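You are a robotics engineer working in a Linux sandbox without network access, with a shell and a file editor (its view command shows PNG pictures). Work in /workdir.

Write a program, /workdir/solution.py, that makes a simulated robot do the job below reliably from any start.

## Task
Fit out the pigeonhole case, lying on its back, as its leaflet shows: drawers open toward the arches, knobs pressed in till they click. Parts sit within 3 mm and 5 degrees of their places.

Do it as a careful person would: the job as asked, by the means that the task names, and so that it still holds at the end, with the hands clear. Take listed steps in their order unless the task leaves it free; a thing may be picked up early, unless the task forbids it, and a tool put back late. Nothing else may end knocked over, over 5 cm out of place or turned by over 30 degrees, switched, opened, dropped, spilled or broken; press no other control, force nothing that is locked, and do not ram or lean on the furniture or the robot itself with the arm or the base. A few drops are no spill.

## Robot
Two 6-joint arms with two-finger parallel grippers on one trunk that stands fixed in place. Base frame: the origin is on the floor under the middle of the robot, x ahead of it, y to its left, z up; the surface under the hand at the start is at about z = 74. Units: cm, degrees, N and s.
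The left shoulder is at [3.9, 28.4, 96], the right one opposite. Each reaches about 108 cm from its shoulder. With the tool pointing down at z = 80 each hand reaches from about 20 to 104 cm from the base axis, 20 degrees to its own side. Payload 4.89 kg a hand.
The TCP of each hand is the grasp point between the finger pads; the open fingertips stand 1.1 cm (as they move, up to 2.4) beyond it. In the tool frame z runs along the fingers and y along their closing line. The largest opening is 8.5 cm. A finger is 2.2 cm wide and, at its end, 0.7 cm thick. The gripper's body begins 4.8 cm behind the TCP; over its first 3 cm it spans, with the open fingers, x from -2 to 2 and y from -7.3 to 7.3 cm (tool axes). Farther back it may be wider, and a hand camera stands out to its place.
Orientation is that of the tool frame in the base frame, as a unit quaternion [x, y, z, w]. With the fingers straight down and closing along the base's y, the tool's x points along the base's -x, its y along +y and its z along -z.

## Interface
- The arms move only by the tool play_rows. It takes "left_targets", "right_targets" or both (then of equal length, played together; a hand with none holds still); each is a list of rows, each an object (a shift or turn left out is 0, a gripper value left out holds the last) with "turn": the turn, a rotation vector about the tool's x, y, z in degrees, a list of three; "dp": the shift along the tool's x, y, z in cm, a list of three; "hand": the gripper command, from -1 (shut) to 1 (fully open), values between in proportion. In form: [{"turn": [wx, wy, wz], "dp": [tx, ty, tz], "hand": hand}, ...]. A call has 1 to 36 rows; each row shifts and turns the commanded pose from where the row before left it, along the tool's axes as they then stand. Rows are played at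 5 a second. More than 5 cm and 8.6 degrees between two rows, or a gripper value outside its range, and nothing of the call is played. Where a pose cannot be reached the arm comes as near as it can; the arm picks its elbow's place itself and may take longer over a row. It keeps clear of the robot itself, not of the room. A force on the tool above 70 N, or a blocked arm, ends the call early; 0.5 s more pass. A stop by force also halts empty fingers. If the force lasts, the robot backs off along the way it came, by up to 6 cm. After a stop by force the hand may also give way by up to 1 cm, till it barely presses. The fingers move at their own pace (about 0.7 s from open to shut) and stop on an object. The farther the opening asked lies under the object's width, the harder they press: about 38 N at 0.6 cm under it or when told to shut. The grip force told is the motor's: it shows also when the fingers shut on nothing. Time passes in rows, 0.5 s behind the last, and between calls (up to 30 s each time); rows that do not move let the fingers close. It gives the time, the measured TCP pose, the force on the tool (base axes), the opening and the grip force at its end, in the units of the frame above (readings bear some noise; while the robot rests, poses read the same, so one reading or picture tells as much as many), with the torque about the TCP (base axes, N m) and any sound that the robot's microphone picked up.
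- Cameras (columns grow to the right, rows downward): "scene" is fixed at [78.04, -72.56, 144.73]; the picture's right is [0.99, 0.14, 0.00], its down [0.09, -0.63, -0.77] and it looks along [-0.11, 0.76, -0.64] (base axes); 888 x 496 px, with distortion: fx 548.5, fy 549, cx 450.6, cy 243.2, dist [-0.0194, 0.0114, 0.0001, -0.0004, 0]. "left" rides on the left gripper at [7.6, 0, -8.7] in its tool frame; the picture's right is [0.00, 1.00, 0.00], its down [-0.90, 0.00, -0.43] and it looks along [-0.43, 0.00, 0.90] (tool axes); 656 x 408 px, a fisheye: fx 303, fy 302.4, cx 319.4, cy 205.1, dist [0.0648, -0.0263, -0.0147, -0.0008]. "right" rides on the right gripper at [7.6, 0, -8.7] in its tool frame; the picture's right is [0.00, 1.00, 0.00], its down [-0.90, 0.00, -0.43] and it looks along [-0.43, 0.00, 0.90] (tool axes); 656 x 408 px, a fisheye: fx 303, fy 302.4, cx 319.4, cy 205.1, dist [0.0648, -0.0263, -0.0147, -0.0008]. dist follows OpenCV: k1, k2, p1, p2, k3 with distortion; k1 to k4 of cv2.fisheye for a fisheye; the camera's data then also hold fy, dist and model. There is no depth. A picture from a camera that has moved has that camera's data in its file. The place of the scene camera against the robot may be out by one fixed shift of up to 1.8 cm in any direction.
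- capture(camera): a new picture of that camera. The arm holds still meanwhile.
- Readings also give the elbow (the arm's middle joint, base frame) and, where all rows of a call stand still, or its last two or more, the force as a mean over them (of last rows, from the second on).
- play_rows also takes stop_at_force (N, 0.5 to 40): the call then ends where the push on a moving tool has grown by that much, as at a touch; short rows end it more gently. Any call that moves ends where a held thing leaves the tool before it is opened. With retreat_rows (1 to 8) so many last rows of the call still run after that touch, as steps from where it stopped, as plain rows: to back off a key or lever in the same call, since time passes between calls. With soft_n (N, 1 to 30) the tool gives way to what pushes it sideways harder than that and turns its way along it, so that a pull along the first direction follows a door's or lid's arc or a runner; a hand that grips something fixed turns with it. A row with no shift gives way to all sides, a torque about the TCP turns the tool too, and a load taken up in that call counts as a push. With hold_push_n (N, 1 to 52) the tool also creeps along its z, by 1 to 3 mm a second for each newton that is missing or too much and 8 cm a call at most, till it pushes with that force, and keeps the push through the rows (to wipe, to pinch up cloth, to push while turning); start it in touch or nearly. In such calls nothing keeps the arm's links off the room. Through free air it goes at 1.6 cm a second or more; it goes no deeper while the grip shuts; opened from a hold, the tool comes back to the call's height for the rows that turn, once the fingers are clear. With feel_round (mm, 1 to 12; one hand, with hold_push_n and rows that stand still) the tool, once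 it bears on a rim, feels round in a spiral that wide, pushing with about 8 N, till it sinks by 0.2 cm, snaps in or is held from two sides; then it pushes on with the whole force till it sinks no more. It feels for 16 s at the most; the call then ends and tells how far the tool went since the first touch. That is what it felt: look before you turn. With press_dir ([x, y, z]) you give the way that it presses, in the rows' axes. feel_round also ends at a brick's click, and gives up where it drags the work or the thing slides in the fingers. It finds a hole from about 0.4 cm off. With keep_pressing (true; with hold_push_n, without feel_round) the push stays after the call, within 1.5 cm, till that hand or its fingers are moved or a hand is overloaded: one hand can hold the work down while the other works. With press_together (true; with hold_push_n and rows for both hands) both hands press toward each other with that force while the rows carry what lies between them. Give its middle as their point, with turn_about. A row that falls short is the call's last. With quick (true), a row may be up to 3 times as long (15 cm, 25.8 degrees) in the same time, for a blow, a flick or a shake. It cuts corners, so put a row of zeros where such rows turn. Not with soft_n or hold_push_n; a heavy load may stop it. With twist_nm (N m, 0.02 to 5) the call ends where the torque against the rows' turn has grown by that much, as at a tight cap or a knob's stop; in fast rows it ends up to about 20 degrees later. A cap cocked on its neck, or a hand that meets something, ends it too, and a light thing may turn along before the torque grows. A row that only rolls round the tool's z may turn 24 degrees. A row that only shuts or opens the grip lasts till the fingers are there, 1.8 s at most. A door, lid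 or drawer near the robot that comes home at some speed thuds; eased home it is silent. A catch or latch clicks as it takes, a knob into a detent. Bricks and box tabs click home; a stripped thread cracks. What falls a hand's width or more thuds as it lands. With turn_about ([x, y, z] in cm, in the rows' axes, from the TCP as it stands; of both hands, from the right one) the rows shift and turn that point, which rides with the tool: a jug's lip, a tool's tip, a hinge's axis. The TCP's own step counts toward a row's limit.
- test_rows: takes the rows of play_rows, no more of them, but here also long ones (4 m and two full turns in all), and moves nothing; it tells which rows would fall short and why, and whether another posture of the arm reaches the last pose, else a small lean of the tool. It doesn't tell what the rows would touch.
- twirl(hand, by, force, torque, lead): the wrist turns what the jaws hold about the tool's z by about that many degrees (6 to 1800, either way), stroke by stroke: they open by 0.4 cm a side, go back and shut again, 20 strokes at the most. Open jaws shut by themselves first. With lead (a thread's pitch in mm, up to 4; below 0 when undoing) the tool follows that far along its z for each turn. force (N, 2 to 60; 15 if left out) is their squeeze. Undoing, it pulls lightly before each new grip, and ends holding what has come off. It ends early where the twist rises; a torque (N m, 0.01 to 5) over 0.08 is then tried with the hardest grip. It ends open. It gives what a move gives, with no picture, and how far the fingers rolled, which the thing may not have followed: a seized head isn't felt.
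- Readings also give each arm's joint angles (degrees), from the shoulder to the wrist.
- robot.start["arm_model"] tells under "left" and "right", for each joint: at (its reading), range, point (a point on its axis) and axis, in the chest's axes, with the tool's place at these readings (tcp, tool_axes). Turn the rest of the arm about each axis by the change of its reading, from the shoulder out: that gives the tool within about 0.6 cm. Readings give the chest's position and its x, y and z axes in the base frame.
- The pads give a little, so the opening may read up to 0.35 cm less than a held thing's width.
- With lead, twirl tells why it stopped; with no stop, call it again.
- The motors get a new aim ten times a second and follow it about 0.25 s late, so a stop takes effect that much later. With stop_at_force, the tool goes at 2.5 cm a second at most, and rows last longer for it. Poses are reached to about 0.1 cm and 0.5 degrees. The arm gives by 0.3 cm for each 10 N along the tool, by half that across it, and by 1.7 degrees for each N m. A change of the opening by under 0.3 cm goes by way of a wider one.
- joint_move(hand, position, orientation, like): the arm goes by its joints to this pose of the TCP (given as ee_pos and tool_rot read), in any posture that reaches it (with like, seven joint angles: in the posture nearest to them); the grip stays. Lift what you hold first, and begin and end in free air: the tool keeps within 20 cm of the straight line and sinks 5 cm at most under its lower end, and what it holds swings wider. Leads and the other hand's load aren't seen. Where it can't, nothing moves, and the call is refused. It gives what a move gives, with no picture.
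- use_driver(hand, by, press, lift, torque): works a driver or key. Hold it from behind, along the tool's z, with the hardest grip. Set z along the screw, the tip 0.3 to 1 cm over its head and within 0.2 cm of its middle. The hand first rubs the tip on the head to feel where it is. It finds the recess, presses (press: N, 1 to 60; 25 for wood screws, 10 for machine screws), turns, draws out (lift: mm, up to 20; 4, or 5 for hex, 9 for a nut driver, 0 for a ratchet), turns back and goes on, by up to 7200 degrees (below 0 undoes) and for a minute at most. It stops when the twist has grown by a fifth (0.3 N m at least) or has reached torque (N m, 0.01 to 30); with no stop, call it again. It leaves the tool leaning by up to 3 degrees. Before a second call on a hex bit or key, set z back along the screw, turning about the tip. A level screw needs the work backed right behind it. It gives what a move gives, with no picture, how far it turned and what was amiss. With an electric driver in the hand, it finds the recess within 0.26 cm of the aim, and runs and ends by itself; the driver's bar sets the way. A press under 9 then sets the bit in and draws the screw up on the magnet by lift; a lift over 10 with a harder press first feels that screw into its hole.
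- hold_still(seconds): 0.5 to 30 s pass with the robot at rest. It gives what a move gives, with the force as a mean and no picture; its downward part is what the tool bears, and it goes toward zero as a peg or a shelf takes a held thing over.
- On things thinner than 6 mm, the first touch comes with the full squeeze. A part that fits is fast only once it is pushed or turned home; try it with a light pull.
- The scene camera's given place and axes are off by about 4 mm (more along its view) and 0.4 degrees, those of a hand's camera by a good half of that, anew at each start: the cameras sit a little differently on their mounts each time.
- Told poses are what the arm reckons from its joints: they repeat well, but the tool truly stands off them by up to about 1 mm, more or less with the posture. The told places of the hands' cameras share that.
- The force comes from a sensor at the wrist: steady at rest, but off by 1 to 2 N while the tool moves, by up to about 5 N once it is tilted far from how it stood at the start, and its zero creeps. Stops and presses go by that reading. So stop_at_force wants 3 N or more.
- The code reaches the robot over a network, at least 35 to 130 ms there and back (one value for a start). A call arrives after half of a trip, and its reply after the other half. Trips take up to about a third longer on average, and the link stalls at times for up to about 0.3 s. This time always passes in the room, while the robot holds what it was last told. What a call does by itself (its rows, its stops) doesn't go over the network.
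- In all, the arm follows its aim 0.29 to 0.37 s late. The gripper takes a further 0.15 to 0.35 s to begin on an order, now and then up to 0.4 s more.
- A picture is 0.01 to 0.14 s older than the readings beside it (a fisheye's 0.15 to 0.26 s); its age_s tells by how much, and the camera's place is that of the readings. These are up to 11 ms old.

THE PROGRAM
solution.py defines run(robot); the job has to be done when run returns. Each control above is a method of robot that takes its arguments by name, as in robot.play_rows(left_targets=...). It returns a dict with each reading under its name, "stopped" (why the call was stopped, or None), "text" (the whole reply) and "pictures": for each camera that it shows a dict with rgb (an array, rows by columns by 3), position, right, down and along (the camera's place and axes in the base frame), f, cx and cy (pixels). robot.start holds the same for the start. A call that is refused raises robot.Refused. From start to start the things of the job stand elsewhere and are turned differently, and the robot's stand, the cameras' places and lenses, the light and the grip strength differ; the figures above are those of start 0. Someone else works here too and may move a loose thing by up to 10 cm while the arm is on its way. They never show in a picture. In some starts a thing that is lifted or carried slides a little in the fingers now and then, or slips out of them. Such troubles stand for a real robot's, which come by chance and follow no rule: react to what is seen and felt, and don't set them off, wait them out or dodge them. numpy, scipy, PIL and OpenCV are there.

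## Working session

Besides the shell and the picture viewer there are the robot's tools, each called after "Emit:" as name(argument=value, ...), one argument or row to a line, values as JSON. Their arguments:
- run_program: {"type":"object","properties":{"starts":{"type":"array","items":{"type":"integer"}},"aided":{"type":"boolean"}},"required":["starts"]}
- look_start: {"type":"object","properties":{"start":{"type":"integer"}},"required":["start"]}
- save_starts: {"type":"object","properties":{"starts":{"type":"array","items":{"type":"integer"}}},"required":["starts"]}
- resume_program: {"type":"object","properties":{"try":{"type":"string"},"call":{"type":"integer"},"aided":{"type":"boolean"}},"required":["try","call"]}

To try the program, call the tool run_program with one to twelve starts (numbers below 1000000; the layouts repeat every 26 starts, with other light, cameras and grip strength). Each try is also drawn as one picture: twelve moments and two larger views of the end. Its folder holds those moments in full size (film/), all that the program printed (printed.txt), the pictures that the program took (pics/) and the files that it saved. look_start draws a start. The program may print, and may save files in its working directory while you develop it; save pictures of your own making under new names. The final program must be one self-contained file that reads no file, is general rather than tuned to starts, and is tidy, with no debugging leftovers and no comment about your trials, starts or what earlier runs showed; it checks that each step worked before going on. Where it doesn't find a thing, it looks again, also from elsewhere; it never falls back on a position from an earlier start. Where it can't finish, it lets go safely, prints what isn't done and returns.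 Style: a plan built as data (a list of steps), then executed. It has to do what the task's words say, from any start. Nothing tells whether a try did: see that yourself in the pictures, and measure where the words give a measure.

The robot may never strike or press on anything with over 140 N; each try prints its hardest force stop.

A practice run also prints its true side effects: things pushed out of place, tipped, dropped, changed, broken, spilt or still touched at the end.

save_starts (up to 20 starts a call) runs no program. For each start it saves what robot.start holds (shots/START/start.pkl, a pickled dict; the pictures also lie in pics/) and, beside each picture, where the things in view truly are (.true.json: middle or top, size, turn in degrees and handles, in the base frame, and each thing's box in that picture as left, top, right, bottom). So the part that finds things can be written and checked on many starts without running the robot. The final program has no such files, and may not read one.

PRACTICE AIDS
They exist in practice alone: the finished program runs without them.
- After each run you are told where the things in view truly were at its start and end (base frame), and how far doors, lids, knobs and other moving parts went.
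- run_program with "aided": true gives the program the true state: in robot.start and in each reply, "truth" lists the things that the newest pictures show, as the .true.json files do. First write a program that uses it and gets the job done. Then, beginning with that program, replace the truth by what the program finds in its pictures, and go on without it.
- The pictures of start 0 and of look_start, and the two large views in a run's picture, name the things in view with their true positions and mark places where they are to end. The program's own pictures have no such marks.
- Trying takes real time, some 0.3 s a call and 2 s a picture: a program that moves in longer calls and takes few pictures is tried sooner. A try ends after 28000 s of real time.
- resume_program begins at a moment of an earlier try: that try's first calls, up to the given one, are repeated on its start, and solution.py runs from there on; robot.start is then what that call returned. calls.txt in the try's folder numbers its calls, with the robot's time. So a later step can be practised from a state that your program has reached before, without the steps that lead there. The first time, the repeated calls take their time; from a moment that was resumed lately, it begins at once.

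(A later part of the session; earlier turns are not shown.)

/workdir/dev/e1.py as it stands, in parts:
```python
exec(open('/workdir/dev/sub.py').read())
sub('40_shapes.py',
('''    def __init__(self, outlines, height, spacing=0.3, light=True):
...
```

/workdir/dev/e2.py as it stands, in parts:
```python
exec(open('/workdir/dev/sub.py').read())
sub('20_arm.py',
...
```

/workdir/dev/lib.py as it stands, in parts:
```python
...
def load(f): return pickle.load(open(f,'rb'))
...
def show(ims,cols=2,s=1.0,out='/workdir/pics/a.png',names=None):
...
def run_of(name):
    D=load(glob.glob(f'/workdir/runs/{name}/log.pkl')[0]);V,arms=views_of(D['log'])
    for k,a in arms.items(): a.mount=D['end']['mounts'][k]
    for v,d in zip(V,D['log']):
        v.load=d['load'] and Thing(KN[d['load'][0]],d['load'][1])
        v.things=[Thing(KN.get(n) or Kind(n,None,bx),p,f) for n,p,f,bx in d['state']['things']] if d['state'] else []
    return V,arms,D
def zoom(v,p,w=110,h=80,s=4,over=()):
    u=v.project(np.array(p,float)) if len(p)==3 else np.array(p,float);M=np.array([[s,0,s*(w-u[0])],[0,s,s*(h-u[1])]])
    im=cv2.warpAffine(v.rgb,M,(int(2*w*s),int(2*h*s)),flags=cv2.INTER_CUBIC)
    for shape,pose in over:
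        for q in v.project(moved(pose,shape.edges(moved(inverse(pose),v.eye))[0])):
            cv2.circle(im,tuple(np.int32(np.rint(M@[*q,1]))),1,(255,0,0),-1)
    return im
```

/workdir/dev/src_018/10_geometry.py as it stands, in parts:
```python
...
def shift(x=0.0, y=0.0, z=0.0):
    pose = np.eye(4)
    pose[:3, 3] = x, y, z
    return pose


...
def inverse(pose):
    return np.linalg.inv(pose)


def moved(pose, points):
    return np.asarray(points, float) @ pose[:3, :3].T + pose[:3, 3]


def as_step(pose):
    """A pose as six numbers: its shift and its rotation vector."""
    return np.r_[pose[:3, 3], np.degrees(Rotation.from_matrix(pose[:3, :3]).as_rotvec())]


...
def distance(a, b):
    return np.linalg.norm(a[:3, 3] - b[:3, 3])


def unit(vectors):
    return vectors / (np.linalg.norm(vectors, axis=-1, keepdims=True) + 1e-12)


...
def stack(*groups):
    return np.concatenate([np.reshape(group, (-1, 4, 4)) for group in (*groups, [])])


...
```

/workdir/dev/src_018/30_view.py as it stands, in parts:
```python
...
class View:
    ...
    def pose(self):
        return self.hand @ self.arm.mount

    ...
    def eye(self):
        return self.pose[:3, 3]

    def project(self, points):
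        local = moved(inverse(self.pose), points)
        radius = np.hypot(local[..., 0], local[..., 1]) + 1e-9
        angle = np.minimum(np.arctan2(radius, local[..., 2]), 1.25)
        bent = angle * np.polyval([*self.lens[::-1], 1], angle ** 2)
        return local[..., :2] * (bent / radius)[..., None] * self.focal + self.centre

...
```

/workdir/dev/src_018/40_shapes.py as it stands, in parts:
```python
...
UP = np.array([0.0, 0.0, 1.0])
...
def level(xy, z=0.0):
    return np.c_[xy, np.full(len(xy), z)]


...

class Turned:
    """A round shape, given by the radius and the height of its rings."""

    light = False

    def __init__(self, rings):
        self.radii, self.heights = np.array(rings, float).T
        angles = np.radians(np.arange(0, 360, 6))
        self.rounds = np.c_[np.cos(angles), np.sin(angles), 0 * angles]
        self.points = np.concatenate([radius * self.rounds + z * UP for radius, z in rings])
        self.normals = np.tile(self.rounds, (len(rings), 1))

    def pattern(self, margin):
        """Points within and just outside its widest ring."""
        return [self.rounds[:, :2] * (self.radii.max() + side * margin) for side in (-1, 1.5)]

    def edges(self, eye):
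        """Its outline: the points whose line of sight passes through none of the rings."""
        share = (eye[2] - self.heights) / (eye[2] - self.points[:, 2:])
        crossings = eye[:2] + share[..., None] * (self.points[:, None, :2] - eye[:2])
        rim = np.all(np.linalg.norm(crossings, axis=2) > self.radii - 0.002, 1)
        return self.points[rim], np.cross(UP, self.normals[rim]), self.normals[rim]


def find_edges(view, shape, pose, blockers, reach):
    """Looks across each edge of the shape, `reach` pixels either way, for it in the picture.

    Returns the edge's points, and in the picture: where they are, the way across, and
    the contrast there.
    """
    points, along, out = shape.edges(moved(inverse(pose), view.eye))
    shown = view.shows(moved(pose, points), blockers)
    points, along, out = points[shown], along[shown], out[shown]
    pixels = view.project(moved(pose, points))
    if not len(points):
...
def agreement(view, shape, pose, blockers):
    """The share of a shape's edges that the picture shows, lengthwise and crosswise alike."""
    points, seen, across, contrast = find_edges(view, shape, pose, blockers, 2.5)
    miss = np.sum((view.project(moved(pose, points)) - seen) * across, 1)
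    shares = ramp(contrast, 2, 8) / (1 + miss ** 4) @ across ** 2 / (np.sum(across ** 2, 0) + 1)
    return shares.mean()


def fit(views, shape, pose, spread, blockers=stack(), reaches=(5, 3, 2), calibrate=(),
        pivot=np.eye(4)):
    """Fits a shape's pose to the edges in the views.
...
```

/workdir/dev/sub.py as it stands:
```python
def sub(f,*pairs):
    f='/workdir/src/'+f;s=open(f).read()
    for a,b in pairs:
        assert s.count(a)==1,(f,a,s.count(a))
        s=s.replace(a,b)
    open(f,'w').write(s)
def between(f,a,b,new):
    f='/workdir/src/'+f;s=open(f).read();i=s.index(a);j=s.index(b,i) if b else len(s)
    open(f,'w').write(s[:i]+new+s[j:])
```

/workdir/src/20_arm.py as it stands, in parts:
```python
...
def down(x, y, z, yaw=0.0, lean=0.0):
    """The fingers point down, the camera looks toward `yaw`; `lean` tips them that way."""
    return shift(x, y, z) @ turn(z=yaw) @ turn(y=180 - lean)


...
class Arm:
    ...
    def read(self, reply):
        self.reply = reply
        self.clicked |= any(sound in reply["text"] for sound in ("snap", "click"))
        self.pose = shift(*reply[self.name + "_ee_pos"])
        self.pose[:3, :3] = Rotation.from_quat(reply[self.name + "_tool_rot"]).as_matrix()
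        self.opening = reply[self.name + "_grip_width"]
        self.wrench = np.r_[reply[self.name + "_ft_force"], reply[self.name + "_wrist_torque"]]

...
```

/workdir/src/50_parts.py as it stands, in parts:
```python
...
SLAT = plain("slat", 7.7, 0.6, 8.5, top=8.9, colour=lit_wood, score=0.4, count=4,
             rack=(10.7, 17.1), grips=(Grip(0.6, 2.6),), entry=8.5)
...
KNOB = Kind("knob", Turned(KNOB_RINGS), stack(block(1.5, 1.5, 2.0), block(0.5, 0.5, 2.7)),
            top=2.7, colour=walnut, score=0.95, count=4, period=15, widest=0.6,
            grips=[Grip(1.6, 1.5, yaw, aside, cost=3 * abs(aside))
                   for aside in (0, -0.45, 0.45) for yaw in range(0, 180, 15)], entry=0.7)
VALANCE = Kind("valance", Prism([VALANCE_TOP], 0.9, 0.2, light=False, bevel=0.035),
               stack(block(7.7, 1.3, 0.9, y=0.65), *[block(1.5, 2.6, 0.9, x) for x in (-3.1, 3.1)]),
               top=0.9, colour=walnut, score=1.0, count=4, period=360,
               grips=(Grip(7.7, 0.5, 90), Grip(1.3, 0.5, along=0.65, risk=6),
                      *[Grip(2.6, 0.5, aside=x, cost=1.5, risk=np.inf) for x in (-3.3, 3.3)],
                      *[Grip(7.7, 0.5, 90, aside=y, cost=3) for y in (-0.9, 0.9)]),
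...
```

```bash
cd /workdir; ls runs | tail -30; ls dev; cat layouts.txt | head -40
```

```text
013_start23
013_start24
013_start8
014_start0
014_start3
014_start6
015_start0
016_start0
017_start0
017_start3
017_start5
017_start6
018_start0
018_start1
018_start15
018_start3
018_start6
018_start9
019_start11
019_start12
019_start15
019_start17
019_start19
019_start2
019_start21
019_start22
019_start25
019_start4
019_start7
019_start8
base.py
cal0.npy
cal0l.npy
cal0r.npy
collect.py
e1.py
e2.py
exp1.py
found0.pkl
found1.pkl
found10.pkl
found11.pkl
found12.pkl
found13.pkl
found14.pkl
found15.pkl
found16.pkl
found17.pkl
found18.pkl
found19.pkl
found2.pkl
found20.pkl
found21.pkl
found22.pkl
found23.pkl
found24.pkl
found3.pkl
found4.pkl
found5.pkl
found6.pkl
found7.pkl
found8.pkl
found9.pkl
held.pkl
hook.py
lib.py
m1.py
m2.py
mk.sh
mont.py
nt.sh
old_fitter.py
ortho.py
src_018
sub.py
t1.py
t10.py
t11.py
t12.py
t13.py
t14.py
t15.py
t16.py
t17.py
t18.py
t19.py
t2.py
t20.py
t21.py
t22.py
t23.py
t24.py
t25.py
t26.py
t27.py
t28.py
t29.py
t3.py
t30.py
t31.py
t32.py
t33.py
t34.py
t35.py
t36.py
t37.py
t38.py
t39.py
t4.py
t40.py
t5.py
t6.py
t7.py
t8.py
t9.py
w.sh
start 0 L [61.38, 19.82, 104.76] [0.001, 1.0, 0.0, 0.001] R [59.84, -20.22, 111.81] [0.0, 1.0, 0.0, 0.0] chest [0.0, 0.0, 96.0] names []
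     pigeonhole (65,13,-45) {74.3}
     grooved di (42,37,-45) (45,34,-45) (49,30,-45) {74.4}
     shelf slat (80,-9,-45) (83,-6,-45) (86,-3,-45) (89,-0,-45) {74.4}
     stamp draw (29,25,-107) (40,10,38) (34,18,-55) (49,1,127) {74.0}
     arched val (47,14,128) (62,-16,-10) (59,-4,-30) (74,-9,137) {74.0}
start 1 L [63.27, 22.98, 102.99] [0.0, 1.0, 0.0, -0.001] R [64.8, -37.36, 108.82] [0.0, 1.0, 0.0, 0.0] chest [-0.01, 0.0, 96.0] names []
     pigeonhole (72,6,-45) {74.3}
     grooved di (49,30,-45) (52,26,-45) (56,23,-45) {74.4}
     shelf slat (87,-16,-45) (90,-13,-45) (93,-10,-45) (96,-7,-45) {74.4}
     stamp draw (34,12,-36) (43,15,167) (45,4,137) (79,20,-28) {74.0}
     arched val (61,-15,-9) (57,-1,99) (65,-9,-42) (75,-15,-24) {74.0}
start 2 L [60.49, 43.98, 102.72] [0.0, 1.0, 0.0, 0.0] R [60.13, -13.38, 109.84] [0.0, 1.0, 0.0, 0.0] chest [-0.01, -0.0, 96.0] names []
     pigeonhole (68,24,-45) {74.3}
     grooved di (46,48,-45) (49,44,-45) (52,41,-45) {74.4}
     shelf slat (83,1,-45) (86,4,-45) (89,7,-45) (93,10,-45) {74.4}
     stamp draw (37,36,73) (35,27,-37) (44,29,122) (47,17,7) {74.0}
     arched val (58,4,-4) (69,-5,-46) (64,8,-37) (73,0,-42) {74.0}
start 3 L [62.6, 17.83, 105.94] [0.0, 1.0, 0.0, 0.001] R [65.04, -33.0, 109.34] [0.0, 1.0, 0.0, 0.0] chest [-0.01, 0.01, 96.01] names []
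     pigeonhole (68,10,-54) {74.3}
     grooved di (42,30,-45) (45,26,-45) (49,23,-45) {74.4}
     shelf slat (80,-16,-45) (83,-13,-45) (86,-10,-45) (89,-7,-45) {74.4}
     stamp draw (29,18,-94) (36,11,-123) (46,1,33) (51,-10,-13) {74.0}
     arched val (55,-3,132) (64,-23,-126) (61,-10,-46) (70,-19,-54) {74.0}
start 4 L [56.21, 29.18, 105.58] [0.0, 1.0, 0.0, 0.001] R [50.25, -24.78, 111.69] [0.0, 1.0, 0.0, 0.0] chest [-0.0, -0.0, 96.01] names []
     pigeonhole (75,12,154) {74.3}
     grooved di (49,30,-45) (52,26,-45) (56,23,-45) {74.4}
     shelf slat (87,-16,-45) (90,-13,-45) (93,-10,-45) (96,-7,-45) {74.4}
     stamp draw (38,10,-53) (39,18,140) (54,-8,110) (59,-1,6) {74.0}
     arched val (64,-14,-17) (71,-22,-28) (48,7,42) (76,-17,-28) {74.0}
start 5 L [52.63, 19.37, 107.57] [-0.001, 1.0, 0.0, 0.0] R [63.3, -21.51, 109.59] [0.0, 1.0, 0.0, 0.0] chest [0.0, -0.0, 96.01] names []
     pigeonhole (64,6,-46) {74.3}
     grooved di (42,30,-45) (45,26,-45) (49,23,-45) {74.4}
     shelf slat (80,-16,-45) (83,-13,-45) (86,-10,-45) (89,-7,-45) {74.4}
     stamp draw (45,-2,128) (28,18,87) (38,9,-145) (54,-9,-49) {74.0}
     arched val (77,13,-55) (94,0,150) (69,24,106) (66,-15,-36) {74.0}
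start 6 L [55.97, -3.35, 102.88] [0.0, 1.0, 0.0, 0.0] R [35.06, -89.28, 106.4] [0.0, 1.0, 0.001, 0.0] chest [0.01, -0.01, 96.0] names []
     pigeonhole (60,-52,-90) {74.3}
     grooved di (61,-18,-90) (61,-23,-90) (61,-28,-90) {74.4}
     shelf slat (55,-78,-90) (59,-78,-90) (64,-78,-90) (68,-78,-90) {74.4}
```

View /workdir/start0/pics/000_scene.png

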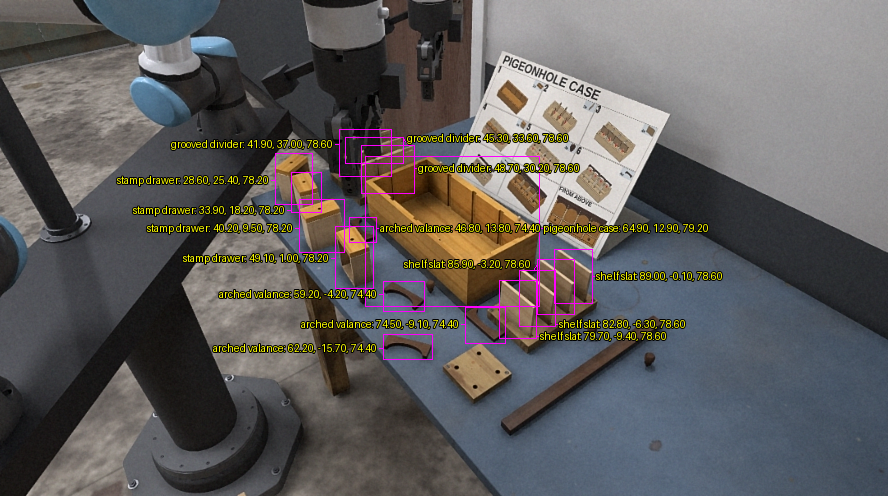

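```bash
cd /workdir; for s in 2 4 15; do echo == $s; grep -n -B4 -A3 -E "left the|leaves|no longer|slipp|thud" runs/019_start$s/notes.txt | cut -c1-230 | head -40; done; cat dev/t39.py dev/t38.py dev/t40.py dev/t13.py dev/t27.py
```

```text
== 2
139-517s c321 v50 move slat 4.10 left [89.50 7.47 82.90] G(0.6,0.0,0.0,0.0) 180.00 -10.00 1.00
140-524s c325 v51 pick 0.97 0.96 [-0.10 -0.04 0.00 0.00 0.00 -0.85]
141-531s c328 v52 pick 0.87 0.84 [0.06 -0.01 0.00 0.00 0.00 0.18]
142-538s c336 v53 shut 0.60 [0.01 0.00 0.01 -0.00 0.25 0.00] 0.77 [0.02 0.01 0.00 0.00 0.00 0.00]
143:541s c337 v53   > play_rows [] stopped in row 13 (left hand): the held thing left the tool; the commanded pose is now the measured one
144-541s c337 v53 trouble the slat is not in the fingers
145-643s c385 v67 move slat 4.10 left [86.39 4.36 82.90] G(0.6,0.0,0.0,0.0) -0.00 10.00 1.00
146-653s c389 v68 pick 0.93 0.90 [-0.12 -0.06 0.00 0.00 0.00 -0.24]
== 4
135-570s c318 v50 move slat 4.10 right [89.89 -13.33 82.90] G(0.6,0.0,0.0,0.0) 180.00 10.00 1.05
136-578s c322 v51 pick 0.83 0.83 [0.01 0.05 0.00 0.00 0.00 0.30]
137-585s c325 v52 pick 0.84 0.71 [0.07 0.01 0.00 0.00 0.00 0.20]
138-592s c333 v53 shut 0.61 [0.04 -0.00 -0.01 -0.00 0.27 0.00] 1.00 [0.00 0.01 0.00 0.00 0.00 0.00]
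139:596s c334 v53   > play_rows [] heard: thud
140-596s c334 v53 trouble the slat is not in the fingers
141-795s c442 v86 move slat 4.10 right [93.05 -10.31 82.90] G(0.6,0.0,0.0,0.0) 180.00 -20.00 4.65
142-810s c447 v87 pick 0.98 0.98 [-0.09 -0.01 0.00 0.00 0.00 -0.32]
== 15
535-1561s c997 v134 move valance -12.30 right [71.81 -18.82 74.90] G(7.7,90,0.0,0.0) 90.00 -10.00 1.00
536-1566s c1001 v135 pick 0.73 0.73 [-0.01 -0.05 0.00 0.00 0.00 -0.06]
537-1574s c1004 v136 pick 0.43 0.58 [0.04 -0.01 0.00 0.00 0.00 0.01]
538-1582s c1012 v137 shut 7.71 [0.02 0.00 -0.09 0.00 0.09 -0.00] 0.57 [0.00 -0.06 0.00 -0.00 -0.00 -0.00]
539:1588s c1014 v137   > play_rows [] heard: thud | stopped in row 9 (right hand): the held thing left the tool; the commanded pose is now the measured one
540-1588s c1014 v137 trouble the right hand did not get where it was sent
541-1614s c1028 v141 move valance -12.30 right [73.17 -20.57 74.90] G(7.7,90,0.0,0.0) -90.00 10.00 1.10
542-1619s c1032 v142 pick 0.73 0.73 [0.05 -0.00 0.00 0.00 0.00 0.06]
--
622-1943s c1218 v164 move cornice 0.00 right [48.62 -6.14 75.40] G(2.15,0.0,0,0) 180.00 -0.00 0.00
623-1959s c1228 v167 pick 0.89 0.86 [0.09 0.02 0.00 0.00 0.00 -0.03]
624-1968s c1231 v168 pick 0.90 0.84 [-0.03 0.02 0.00 0.00 0.00 -0.09]
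625-1975s c1239 v169 shut 2.20 [0.01 -0.00 0.02 0.00 -0.04 -0.00] 0.84 [-0.00 0.04 0.00 -0.00 -0.00 0.00]
626:1979s c1240 v169   > play_rows [] heard: thud
627-1979s c1240 v169 trouble the cornice is not in the fingers
628-2004s c1254 v173 move cornice 0.00 right [48.59 -6.10 75.40] G(2.15,0.0,0,0) -0.00 -0.00 0.00
629-2024s c1264 v176 pick 0.93 0.86 [0.02 0.05 0.00 0.00 0.00 0.13]
exec(open('/workdir/dev/lib.py').read())
ims=[];names=[]
for a in sys.argv[3:]:
    r,ids=a.split(':');D=load(f'/workdir/runs/{r}/log.pkl')
    for i in map(int,ids.split(',')): ims.append(cv2.imdecode(D['log'][i]['rgb'],1));names.append(f'{r[4:]} {i}')
show(ims,int(sys.argv[1]),float(sys.argv[2]),names=names)
exec(open('/workdir/dev/lib.py').read())
D=load(f'/workdir/runs/{sys.argv[1]}/log.pkl');last={}
for i in range(int(sys.argv[3]),int(sys.argv[4])+1):
    d=D['log'][i];s=str([(t['centre'],t['tilt'],t['yaw']) for t in d['truth'] if sys.argv[2] in t['name']])
    print(i,d['tag'][:14],int(d['time']),d['hand'][:3,3].round(1),s if s!=last else '');last=s
exec(open('/workdir/dev/lib.py').read())
ims=[];names=[]
for r,p in(('019_start19',(79.7,-30.1,74.8)),('019_start22',(87.3,-25.7,74.8))):
    V,arms,D=run_of(r);p=np.array(p)
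    c=[(np.linalg.norm(v.eye-p),i) for i,v in enumerate(V) if i>100 and v.shows(p[None]+(0,0,.3),stack())[0]]
    for d,i in sorted(c)[:6]:
        im=zoom(V[i],p,40*14/d,40*14/d,3.2*d/14);ims.append(np.uint8(255*(im/255.)**.55));names.append(f'{r[4:]} {i} {d:.0f}')
show(ims,6,names=names)
exec(open('/workdir/dev/lib.py').read())
K={'grooved divider':DIVIDER,'shelf slat':SLAT,'stamp drawer':DRAWER,'arched valance':VALANCE}
def best_views(views,p,blockers,n=5):
    sc=[sample(v.usable,v.project(p)[None,None])[0,0]*unit(v.eye-p)[2]/np.linalg.norm(v.eye-p)*(not hidden(v.eye,p[None],blockers)[0]) for v in views]
    return [views[k] for k in np.argsort(sc)[::-1][:n] if sc[k]>0]
def search(b,kind,tr):
    views=b.views[2:]
    grid=Grid(b.table,(-4,b.length),(-4,TABLE_DEPTH),0.2)
    bl=stack(*[t.boxes for t in b.things])
    t0=time.time()
    image=grid.slice(views,kind.top-kind.widest,kind.colour,blockers=bl)
    inside,outside=kind.shape.pattern(0.25)
    C=grid.match([(image,inside,1),(image,outside,-1)],kind.turns,1.4)
    t1=time.time()
    out=[]
    for score,pose in C[:kind.count+6]:
        pose=shift(z=kind.top-TABLE)@pose
        if gaps(pose@kind.boxes,stack(bl,*[o[2]@kind.boxes for o in out[:kind.count]])).min()<-.4: continue
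        V=best_views(views,pose[:3,3],bl)
        if not V: continue
        r=[fit(V,kind.shape,pose@turn(z=f),(.3,.3,.15,0,0,4*(kind is not KNOB)),bl,reaches=(4,3,2)) for f in ((0,180) if kind is DIVIDER else (0,))]
        q,s=max(r,key=lambda e:e[1])
        out.append((score,s,q,min(x[1] for x in r)))
    txt=[]
    for score,s,q,s2 in out[:kind.count+2]:
        e=''
        if tr:
            t=min(tr,key=lambda t:distance(t,q));d=as_step(inverse(t)@q)
            m=180 if kind in(SLAT,DRAWER) else 360
            if distance(t,q)>.25 or abs((d[5]+m/2)%m-m/2)>2: e='!' if distance(t,q)>2 else f'({distance(t,q):.1f},{(d[5]+m/2)%m-m/2:.0f})'
        txt.append(f'{score:.2f}/{s:.2f}'+(f'/{s2:.2f}' if kind is DIVIDER else '')+e)
    print('  ',kind.name[:4],' '.join(txt[:kind.count]),'|',' '.join(txt[kind.count:]), f'{t1-t0:.0f}+{time.time()-t1:.0f}s' if len(sys.argv)<3 else '')
    P=[o[2] for o in out[:kind.count]]
    b.things+=[Thing(kind,p) for p in P]
    if kind.rack:
        p=P[0].copy();p[:3,3]=np.mean([x[:3,3] for x in P],0)
        b.things.append(Thing(Kind('rack',None,stack(block(*kind.rack,1.9,top=-7)),0),p))
    return image
if __name__=='__main__':
  for n in map(int,sys.argv[1:]):
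    b=bench_of(n);T=truth(n);print(n);ims=[]
    for kind in(DIVIDER,SLAT,DRAWER,HOLDER,CORNICE,VALANCE,KNOB):
        ims.append(search(b,kind,[tpose(t) for t in T if K.get(t['name']) is kind]))
    pickle.dump([(t.kind.name,t.pose) for t in b.things],open(f'/workdir/dev/found{n}.pkl','wb'))
    show([i[::-1]*.5+.5 for i in (ims[2],ims[3],ims[5],ims[6])],2,1.2,out=f'/workdir/pics/s{n}.png')
exec(open('/workdir/dev/lib.py').read())
def world(n):
    b=bench_of(n);b.things=[];b.unknown=stack();r=0;b.active=b.arms[0]
    for k,p in load(f'/workdir/dev/found{n}.pkl'):
        if k=='rack': kind=Kind('rack',None,stack(block(*(DIVIDER,SLAT)[r].rack,1.9,top=-7)));r+=1
        else: kind=KN[k]
        if kind is DRAWER: p=min([tpose(t) for t in truth(n) if 'drawer' in t['name']],key=lambda q:distance(p,q))
        b.things.append(Thing(kind,p))
    b.case=b.things[0];return b
if __name__=='__main__':
  for n in map(int,sys.argv[1:]):
    b=world(n);P=Planner(b);o=f'{n}:';T=time.time()
    for kind,places in PLAN:
        o+=' '+kind.name[:3].upper();places=list(places)
        for leg in range(9):
            parts=[t for t in b.things if t.kind is kind and not t.fitted]
            if not parts: break
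            try: m=P.plan(parts,places)
            except Trouble: o+=' FAIL';break
            home=m.place is not None
            lean=round(np.degrees(np.arcsin(m.hold[2,0])))
            o+=' '+m.arm.name[0]+(f'{lean}' if lean else '')+(f'a{m.grip.aside}' if m.grip.aside else '')+(f's{m.grip.slew}' if m.grip.slew else '')+(f'w' if m.grip.width!=kind.grips[0].width else '')+(f'({m.cost:.0f})' if m.cost>2.5 else '')+('' if home else '>')
            b.things.remove(m.part);b.things.append(Thing(kind,m.goal,home));b.active=m.arm
            places=[p for p in places if p is not m.place]
    print(o,f'{time.time()-T:.0f}s',flush=True)
```

```bash
cd /workdir; export OMP_NUM_THREADS=1; python dev/t38.py 019_start2 slat 53 56 | cut -c1-300; python dev/t38.py 019_start4 slat 53 56| cut -c1-300; cat > dev/t41.py <<'E'
exec(open('/workdir/dev/lib.py').read())
ims=[];names=[]
for r,p in(('019_start2',(89.5,7.5,81)),('019_start4',(89.9,-13.3,81))):
    V,arms,D=run_of(r);p=np.array(p)
    for i in range(54,58):
        d=np.linalg.norm(V[i].eye-p)
        im=zoom(V[i],p,95*28/d,80*28/d,2*d/28);ims.append(im);names.append(f'{r[4:]} {i} {d:.0f}')
show(ims,4,names=names)
E
python dev/t41.py
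```

```text
53 pick/work/run 538 [89.3  7.6 82.9] [([57.8, 30.1, 79.0], 0, -45.0), ([86.3, 4.3, 78.6], 0, -45.0), ([89.5, 7.4, 78.6], 0, -45.0), ([92.6, 10.5, 78.6], 0, -45.0)]
54 look_at/seek/r 546 [ 88.    7.9 102. ] [([57.8, 30.1, 79.0], 0, -45.0), ([86.3, 4.3, 78.6], 0, -45.0), ([89.5, 7.4, 79.4], 13, -44.0), ([92.6, 10.5, 78.6], 0, -45.0)]
55 look_at/seek/r 561 [ 90.2   3.3 101.9] 
56 look_at/seek/r 577 [ 88.8   5.9 102. ] 
53 pick/work/run 592 [ 89.7 -13.2  82.9] [([64.8, 20.0, 79.0], 0, 155.0), ([89.9, -13.4, 78.7], 0, -45.0), ([93.0, -10.3, 78.6], 0, -45.0), ([96.1, -7.1, 78.6], 0, -45.0)]
54 look_at/seek/r 608 [ 87.9 -16.6 102. ] [([64.8, 20.0, 79.0], 0, 155.0), ([89.6, -13.0, 79.5], 15, -44.0), ([93.0, -10.3, 78.6], 0, -45.0), ([96.1, -7.1, 78.6], 0, -45.0)]
55 look_at/seek/r 619 [ 86.5 -15.2 102.1] 
56 look_at/seek/r 623 [ 86.7 -11.5 102. ] 
```

View /workdir/pics/a.png

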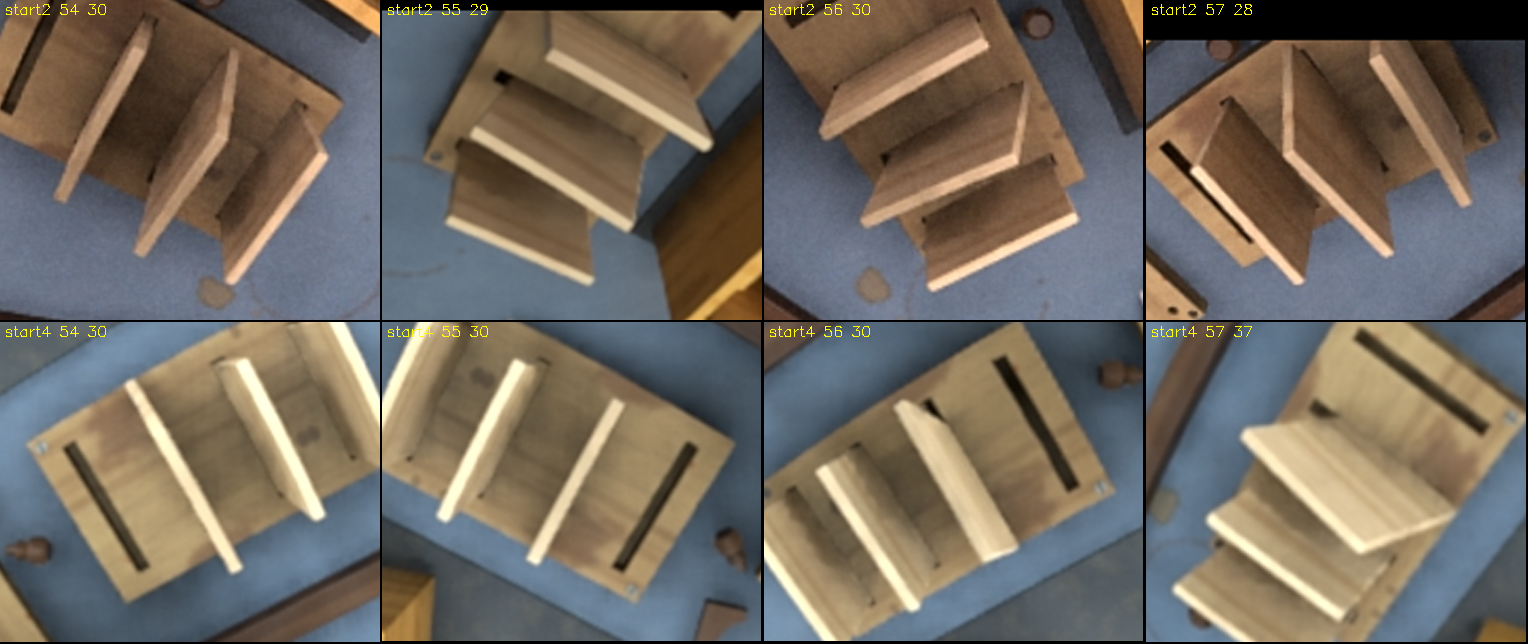

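```bash
cd /workdir; export OMP_NUM_THREADS=1; for d in runs/019_*; do grep -h " pick " $d/notes.txt | awk -v d=${d#runs/019_start} '$5<0.5||$6<0.5{printf "%s:%s %s/%s; ", d,$3,$5,$6}'; done; echo; grep -B3 "not where" runs/019_start15/notes.txt runs/019_start4/notes.txt -h | cut -c1-150 | head -40
```

```text
12:v64 0.69/0.42; 15:v112 0.59/0.43; 15:v118 0.39/0.09; 15:v136 0.43/0.58; 15:v158 0.75/0.49; 19:v105 0.44/0.44; 19:v106 0.25/0.14; 19:v117 0.31/0.31; 19:v122 0.25/0.26; 19:v133 0.38/0.38; 19:v138 0.25/0.25; 22:v123 0.25/0.07; 22:v128 0.34/0.34; 22:v134 0.37/0.31; 22:v139 0.41/0.39; 22:v144 0.47/0.49; 22:v145 0.32/0.19; 22:v151 0.39/0.27; 4:v94 0.68/0.36; 
1380s c884 v116 move valance -4.10 right [70.87 -21.67 74.90] G(7.7,90,0.0,0.0) 90.00 -0.00 0.02
1387s c888 v117 pick 0.64 0.63 [0.04 -0.02 0.00 0.00 0.00 -0.18]
1395s c891 v118 pick 0.39 0.09 [0.01 -0.00 0.00 0.00 0.00 0.00]
1395s c891 v118 trouble the valance is not where it was
--
890s c501 v92 move slat -12.30 left [96.17 -7.17 82.90] G(0.6,0.0,0.0,0.0) -0.00 40.00 6.30
912s c508 v93 pick 0.84 0.94 [-0.11 -0.03 0.00 0.00 0.00 -0.18]
919s c511 v94 pick 0.68 0.36 [-0.01 -0.01 0.00 0.00 0.00 -0.16]
919s c511 v94 trouble the slat is not where it was
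```

```bash
cd /workdir; export OMP_NUM_THREADS=1; cat > dev/t42.py <<'E'
exec(open('/workdir/dev/lib.py').read())
ims=[];names=[]
for r,ids,kind in(('019_start15',(118,112,136),VALANCE),('019_start4',(94,),SLAT),('019_start12',(64,),None),('019_start19',(106,),KNOB)):
    V,arms,D=run_of(r)
    for i in ids:
        v=V[i];t=min([t for t in v.things if not t.fitted],key=lambda t:distance(t.pose,v.hand))
        ims.append(zoom(v,t.pose[:3,3],130,100,2,[(t.kind.shape,t.pose)]));names.append(f'{r[4:]} {i}')
        print(r,i,t.kind.name,agreement(v,t.kind.shape,t.pose,stack(*[x.boxes for x in v.things if x is not t])))
show(ims,3,names=names)
E
python dev/t42.py
```

```text
019_start15 118 valance 0.065189128759134
019_start15 112 knob 0.47086014196299225
019_start15 136 valance 0.2881310684711939
019_start4 94 slat 0.5457260115543677
019_start12 64 slat 0.4075165039823019
019_start19 106 knob 0.05110129251282684
```

View /workdir/pics/a.png

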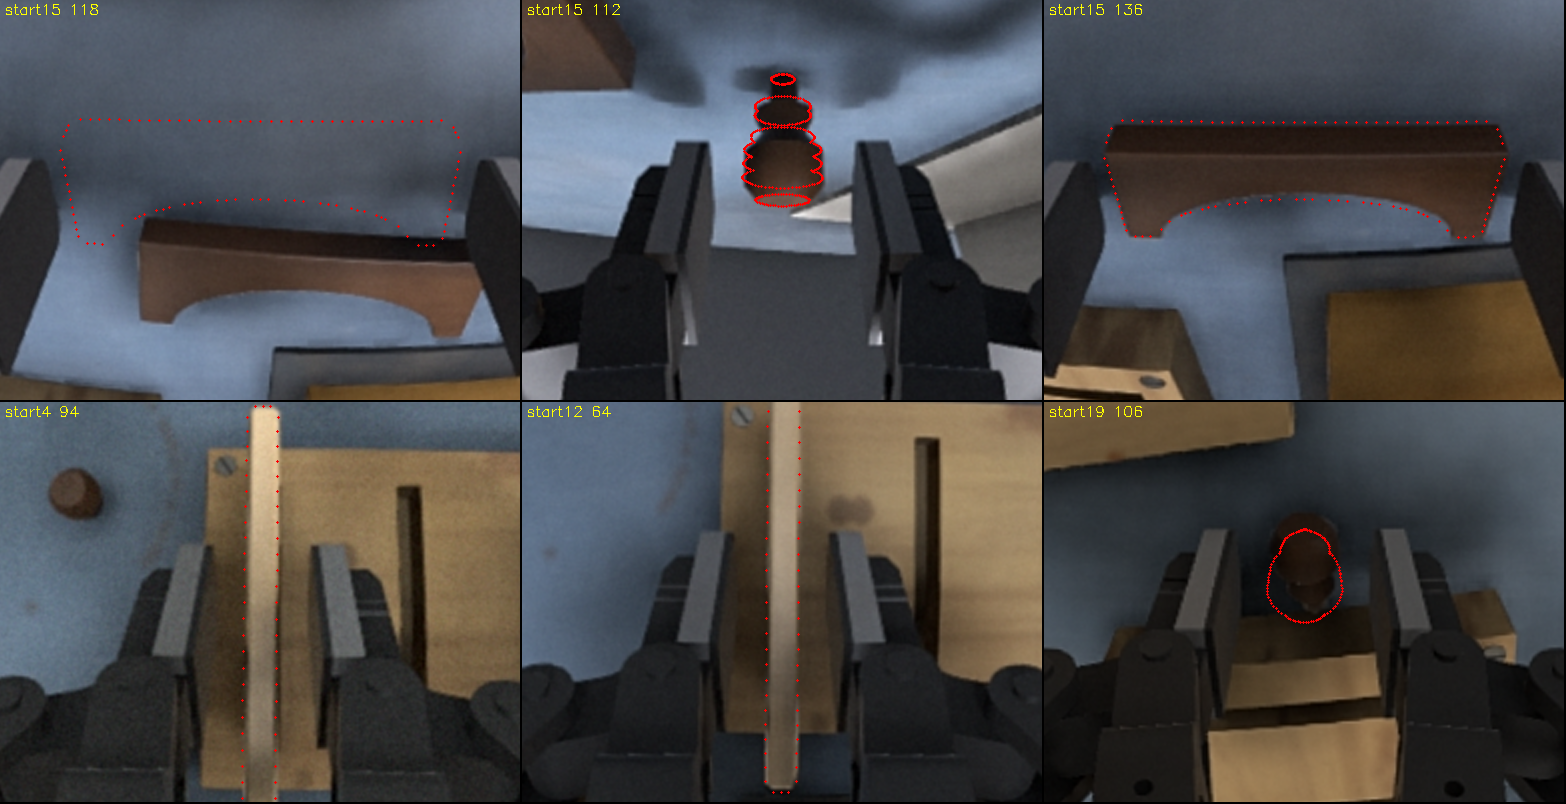

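```bash
cd /workdir; export OMP_NUM_THREADS=1; rm -rf dev/src_019; cp -r src dev/src_019; cat > dev/t43.py <<'E'
exec(open('/workdir/dev/lib.py').read())
import glob
c=[]
for r in sorted(glob.glob('runs/019_*')):
    r=r[5:];V,arms,D=run_of(r)
    for i,v in enumerate(V):
        if v.load and v.load.kind is KNOB:
            p=v.hand@v.load.pose;e=moved(inverse(p@shift(z=-1.3)),v.eye)
            c.append((np.degrees(np.arccos(unit(e)[2])),r,i,v,p))
c.sort(key=lambda e:-e[0]);print([(int(a),r[9:],i) for a,r,i,*_ in c[:24]])
ims=[np.uint8(255*(zoom(v,moved(p,(0,0,-1.3)),42,50,6)/255.)**.6) for a,r,i,v,p in c[:6]]
show(ims,3,names=[f'{r[4:]} {i} {a:.0f}' for a,r,i,*_ in c[:6]])
E
python dev/t43.py
```

```text
[(71, '15', 114), (71, '15', 113), (71, '15', 115), (53, '17', 115), (53, '17', 114), (53, '17', 113), (43, '22', 120), (43, '22', 119), (43, '22', 118), (42, '19', 131), (42, '19', 130), (42, '19', 129), (36, '8', 115), (36, '8', 114), (36, '8', 113), (36, '25', 93), (35, '12', 133), (35, '25', 104), (35, '12', 132), (35, '12', 127), (35, '12', 131), (35, '25', 92), (35, '25', 99), (35, '25', 103)]
```

View /workdir/pics/a.png

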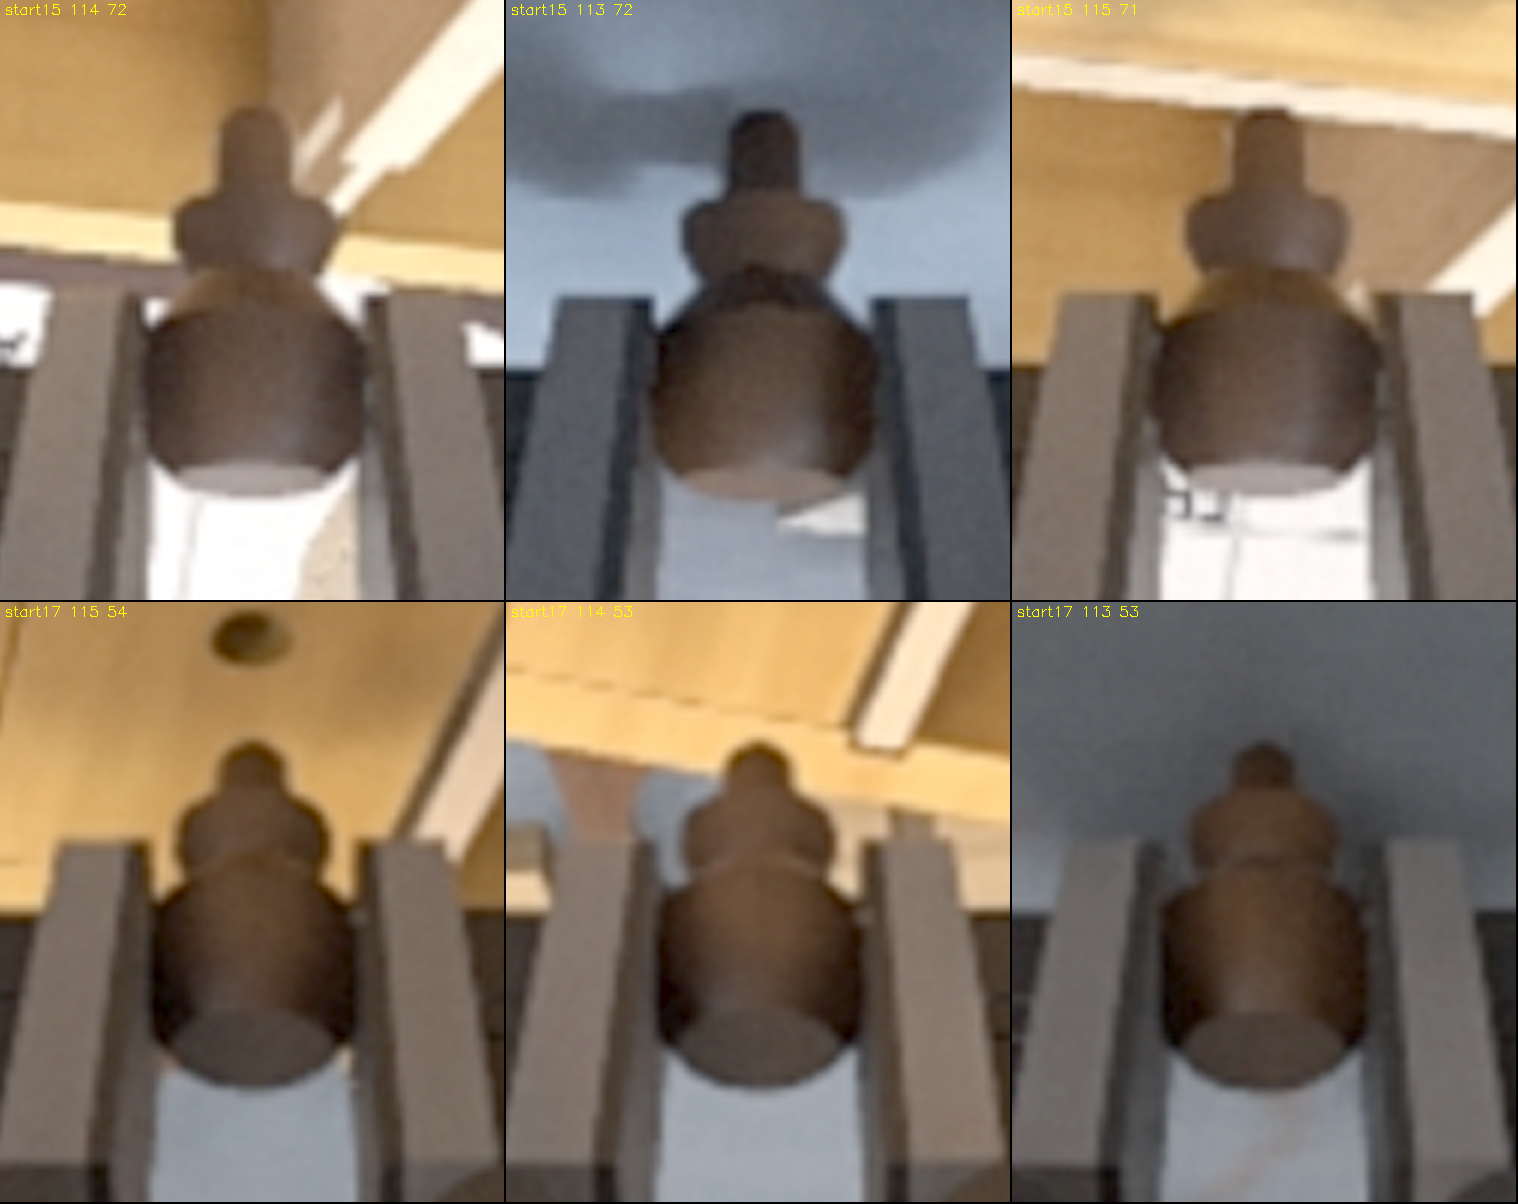

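```bash
cd /workdir; export OMP_NUM_THREADS=1; cat > /tmp/e.py <<'E'
exec(open('/workdir/dev/sub.py').read())
between('40_shapes.py','class Turned:','def find_edges','''class Turned:
    """A round shape, given by the radius and the height of its rings from the top down."""

    light = False

    def __init__(self, rings):
        self.radii, self.heights = np.array(rings, float).T
        around = np.concatenate([np.linspace(0, 2 * np.pi, round(60 * radius), False)
                                 for radius in self.radii])
        radii, heights = np.repeat(rings, np.rint(60 * self.radii).astype(int), 0).T
        self.normals = level(np.c_[np.cos(around), np.sin(around)])
        self.points = radii[:, None] * self.normals + heights[:, None] * UP

    def radius(self, heights):
        return np.interp(-heights, -self.heights, self.radii, 0, 0)

    def edges(self, eye):
        """Its outline: where lines of sight graze its rings, or the flanks between them."""
        heights = np.tile(np.arange(-0.05, self.heights[-1] + 0.02, -0.1), 2)
        radii = self.radius(heights)
        slopes = (self.radius(heights + 0.01) - radii) / 0.01
        grazing = (radii + slopes * (eye[2] - heights)) / np.hypot(*eye[:2])
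        around = (np.arctan2(eye[1], eye[0])
                  + np.repeat((-1, 1), len(heights) // 2) * np.arccos(grazing.clip(-1, 1)))
        normals = level(np.c_[np.cos(around), np.sin(around)])
        points = np.r_[self.points, radii[:, None] * normals + heights[:, None] * UP]
        along = np.r_[np.cross(UP, self.normals), slopes[:, None] * normals + UP]
        sights = points[:, None] + np.linspace(-3, 3, 120)[:, None] * unit(eye - points)[:, None]
        rim = np.all(np.hypot(sights[..., 0], sights[..., 1]) > self.radius(sights[..., 2]) - 0.003, 1)
        rim[len(self.points):] &= abs(grazing) < 1
        return points[rim], along[rim], np.r_[self.normals, normals][rim]


''')
E
python /tmp/e.py; cat > dev/t44.py <<'E'
exec(open('/workdir/dev/lib.py').read())
from scipy.optimize import least_squares
S=[]
for r,ids in(('019_start15',(113,114,115)),('019_start17',(113,114,115)),('019_start22',(119,120))):
    V,arms,D=run_of(r);S+=[V[i] for i in ids]
R=np.array([(.53,0),(.75,-.25),(.8,-.6),(.76,-1.04),(.42,-1.45),(.58,-1.85),(.58,-2.0),(.26,-2.01),(.26,-2.6),(.17,-2.7)])
P=[v.hand@v.load.pose for v in S]
def prof(v,pose,shape):
    pts,seen,across,c=find_edges(v,shape,pose,stack(),2.5)
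    miss=np.sum((seen-v.project(moved(pose,pts)))*across,1)*np.linalg.norm(v.eye-pose[:3,3])/303
    return pts[c>8],miss[c>8]
def cost(R):
    sh=Turned(R);t=0
    for v,p in zip(S,P):
        pts,m=prof(v,p,sh);t+=np.mean(np.minimum(m**2,.05**2))
    return t
for it in range(4):
    sh=Turned(R)
    P=[fit([v],sh,p,(.1,.1,.1,1,1,0),reaches=(4,3,2),pivot=shift(z=-1))[0] if np.degrees(np.arccos(unit(moved(inverse(p),v.eye))[2]))>0 else p for v,p in zip(S,[v.hand@v.load.pose for v in S])]
    best=cost(R)
    for k,j in itertools.product(range(len(R)),(0,1)):
        if j==1 and k in(0,6,7,9): continue
        for d in(.03,-.03,.01,-.01):
            while True:
                Q=R.copy();Q[k,j]+=d*(1+j)
                if np.all(np.diff(Q[:,1])<0) and (c:=cost(Q))<best: best,R=c,Q
                else: break
    print(np.sqrt(best/len(S)).round(4),R.round(2).tolist())
print([as_step(inverse(v.hand@v.load.pose)@p).round(2) for v,p in zip(S,P)])
sh=Turned(R)
show([zoom(v,moved(p,(0,0,-1.3)),42,50,4,[(sh,p)]) for v,p in zip(S,P)],4)
E
time python dev/t44.py
```

```text
0.0157 [[0.52, 0.0], [0.76, -0.25], [0.8, -0.6], [0.81, -1.16], [0.5, -1.47], [0.6, -1.85], [0.54, -2.0], [0.27, -2.01], [0.27, -2.6], [0.21, -2.7]]
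0.0132 [[0.52, 0.0], [0.76, -0.25], [0.8, -0.6], [0.81, -1.16], [0.48, -1.47], [0.6, -1.85], [0.54, -2.0], [0.29, -2.01], [0.26, -2.6], [0.21, -2.7]]
0.0133 [[0.52, 0.0], [0.76, -0.25], [0.8, -0.6], [0.81, -1.16], [0.48, -1.47], [0.6, -1.85], [0.54, -2.0], [0.29, -2.01], [0.26, -2.6], [0.21, -2.7]]
0.0133 [[0.52, 0.0], [0.76, -0.25], [0.8, -0.6], [0.81, -1.16], [0.48, -1.47], [0.6, -1.85], [0.54, -2.0], [0.29, -2.01], [0.26, -2.6], [0.21, -2.7]]
[array([-0.04,  0.02,  0.03, -0.04, -0.12, -0.  ]), array([-0.03,  0.02,  0.01, -0.01, -0.33,  0.  ]), array([-0.03,  0.02,  0.01, -0.16,  0.06,  0.  ]), array([ 0.01, -0.01,  0.02, -0.14, -0.01,  0.  ]), array([-0.01,  0.  ,  0.01, -0.07,  0.03, -0.  ]), array([0.  , 0.  , 0.01, 0.  , 0.03, 0.  ]), array([-0.01, -0.01,  0.  , -0.21, -0.19,  0.  ]), array([-0.01,  0.  ,  0.01,  0.23,  0.15, -0.  ])]
real	0m9.170s
user	0m8.814s
sys	0m0.335s
```

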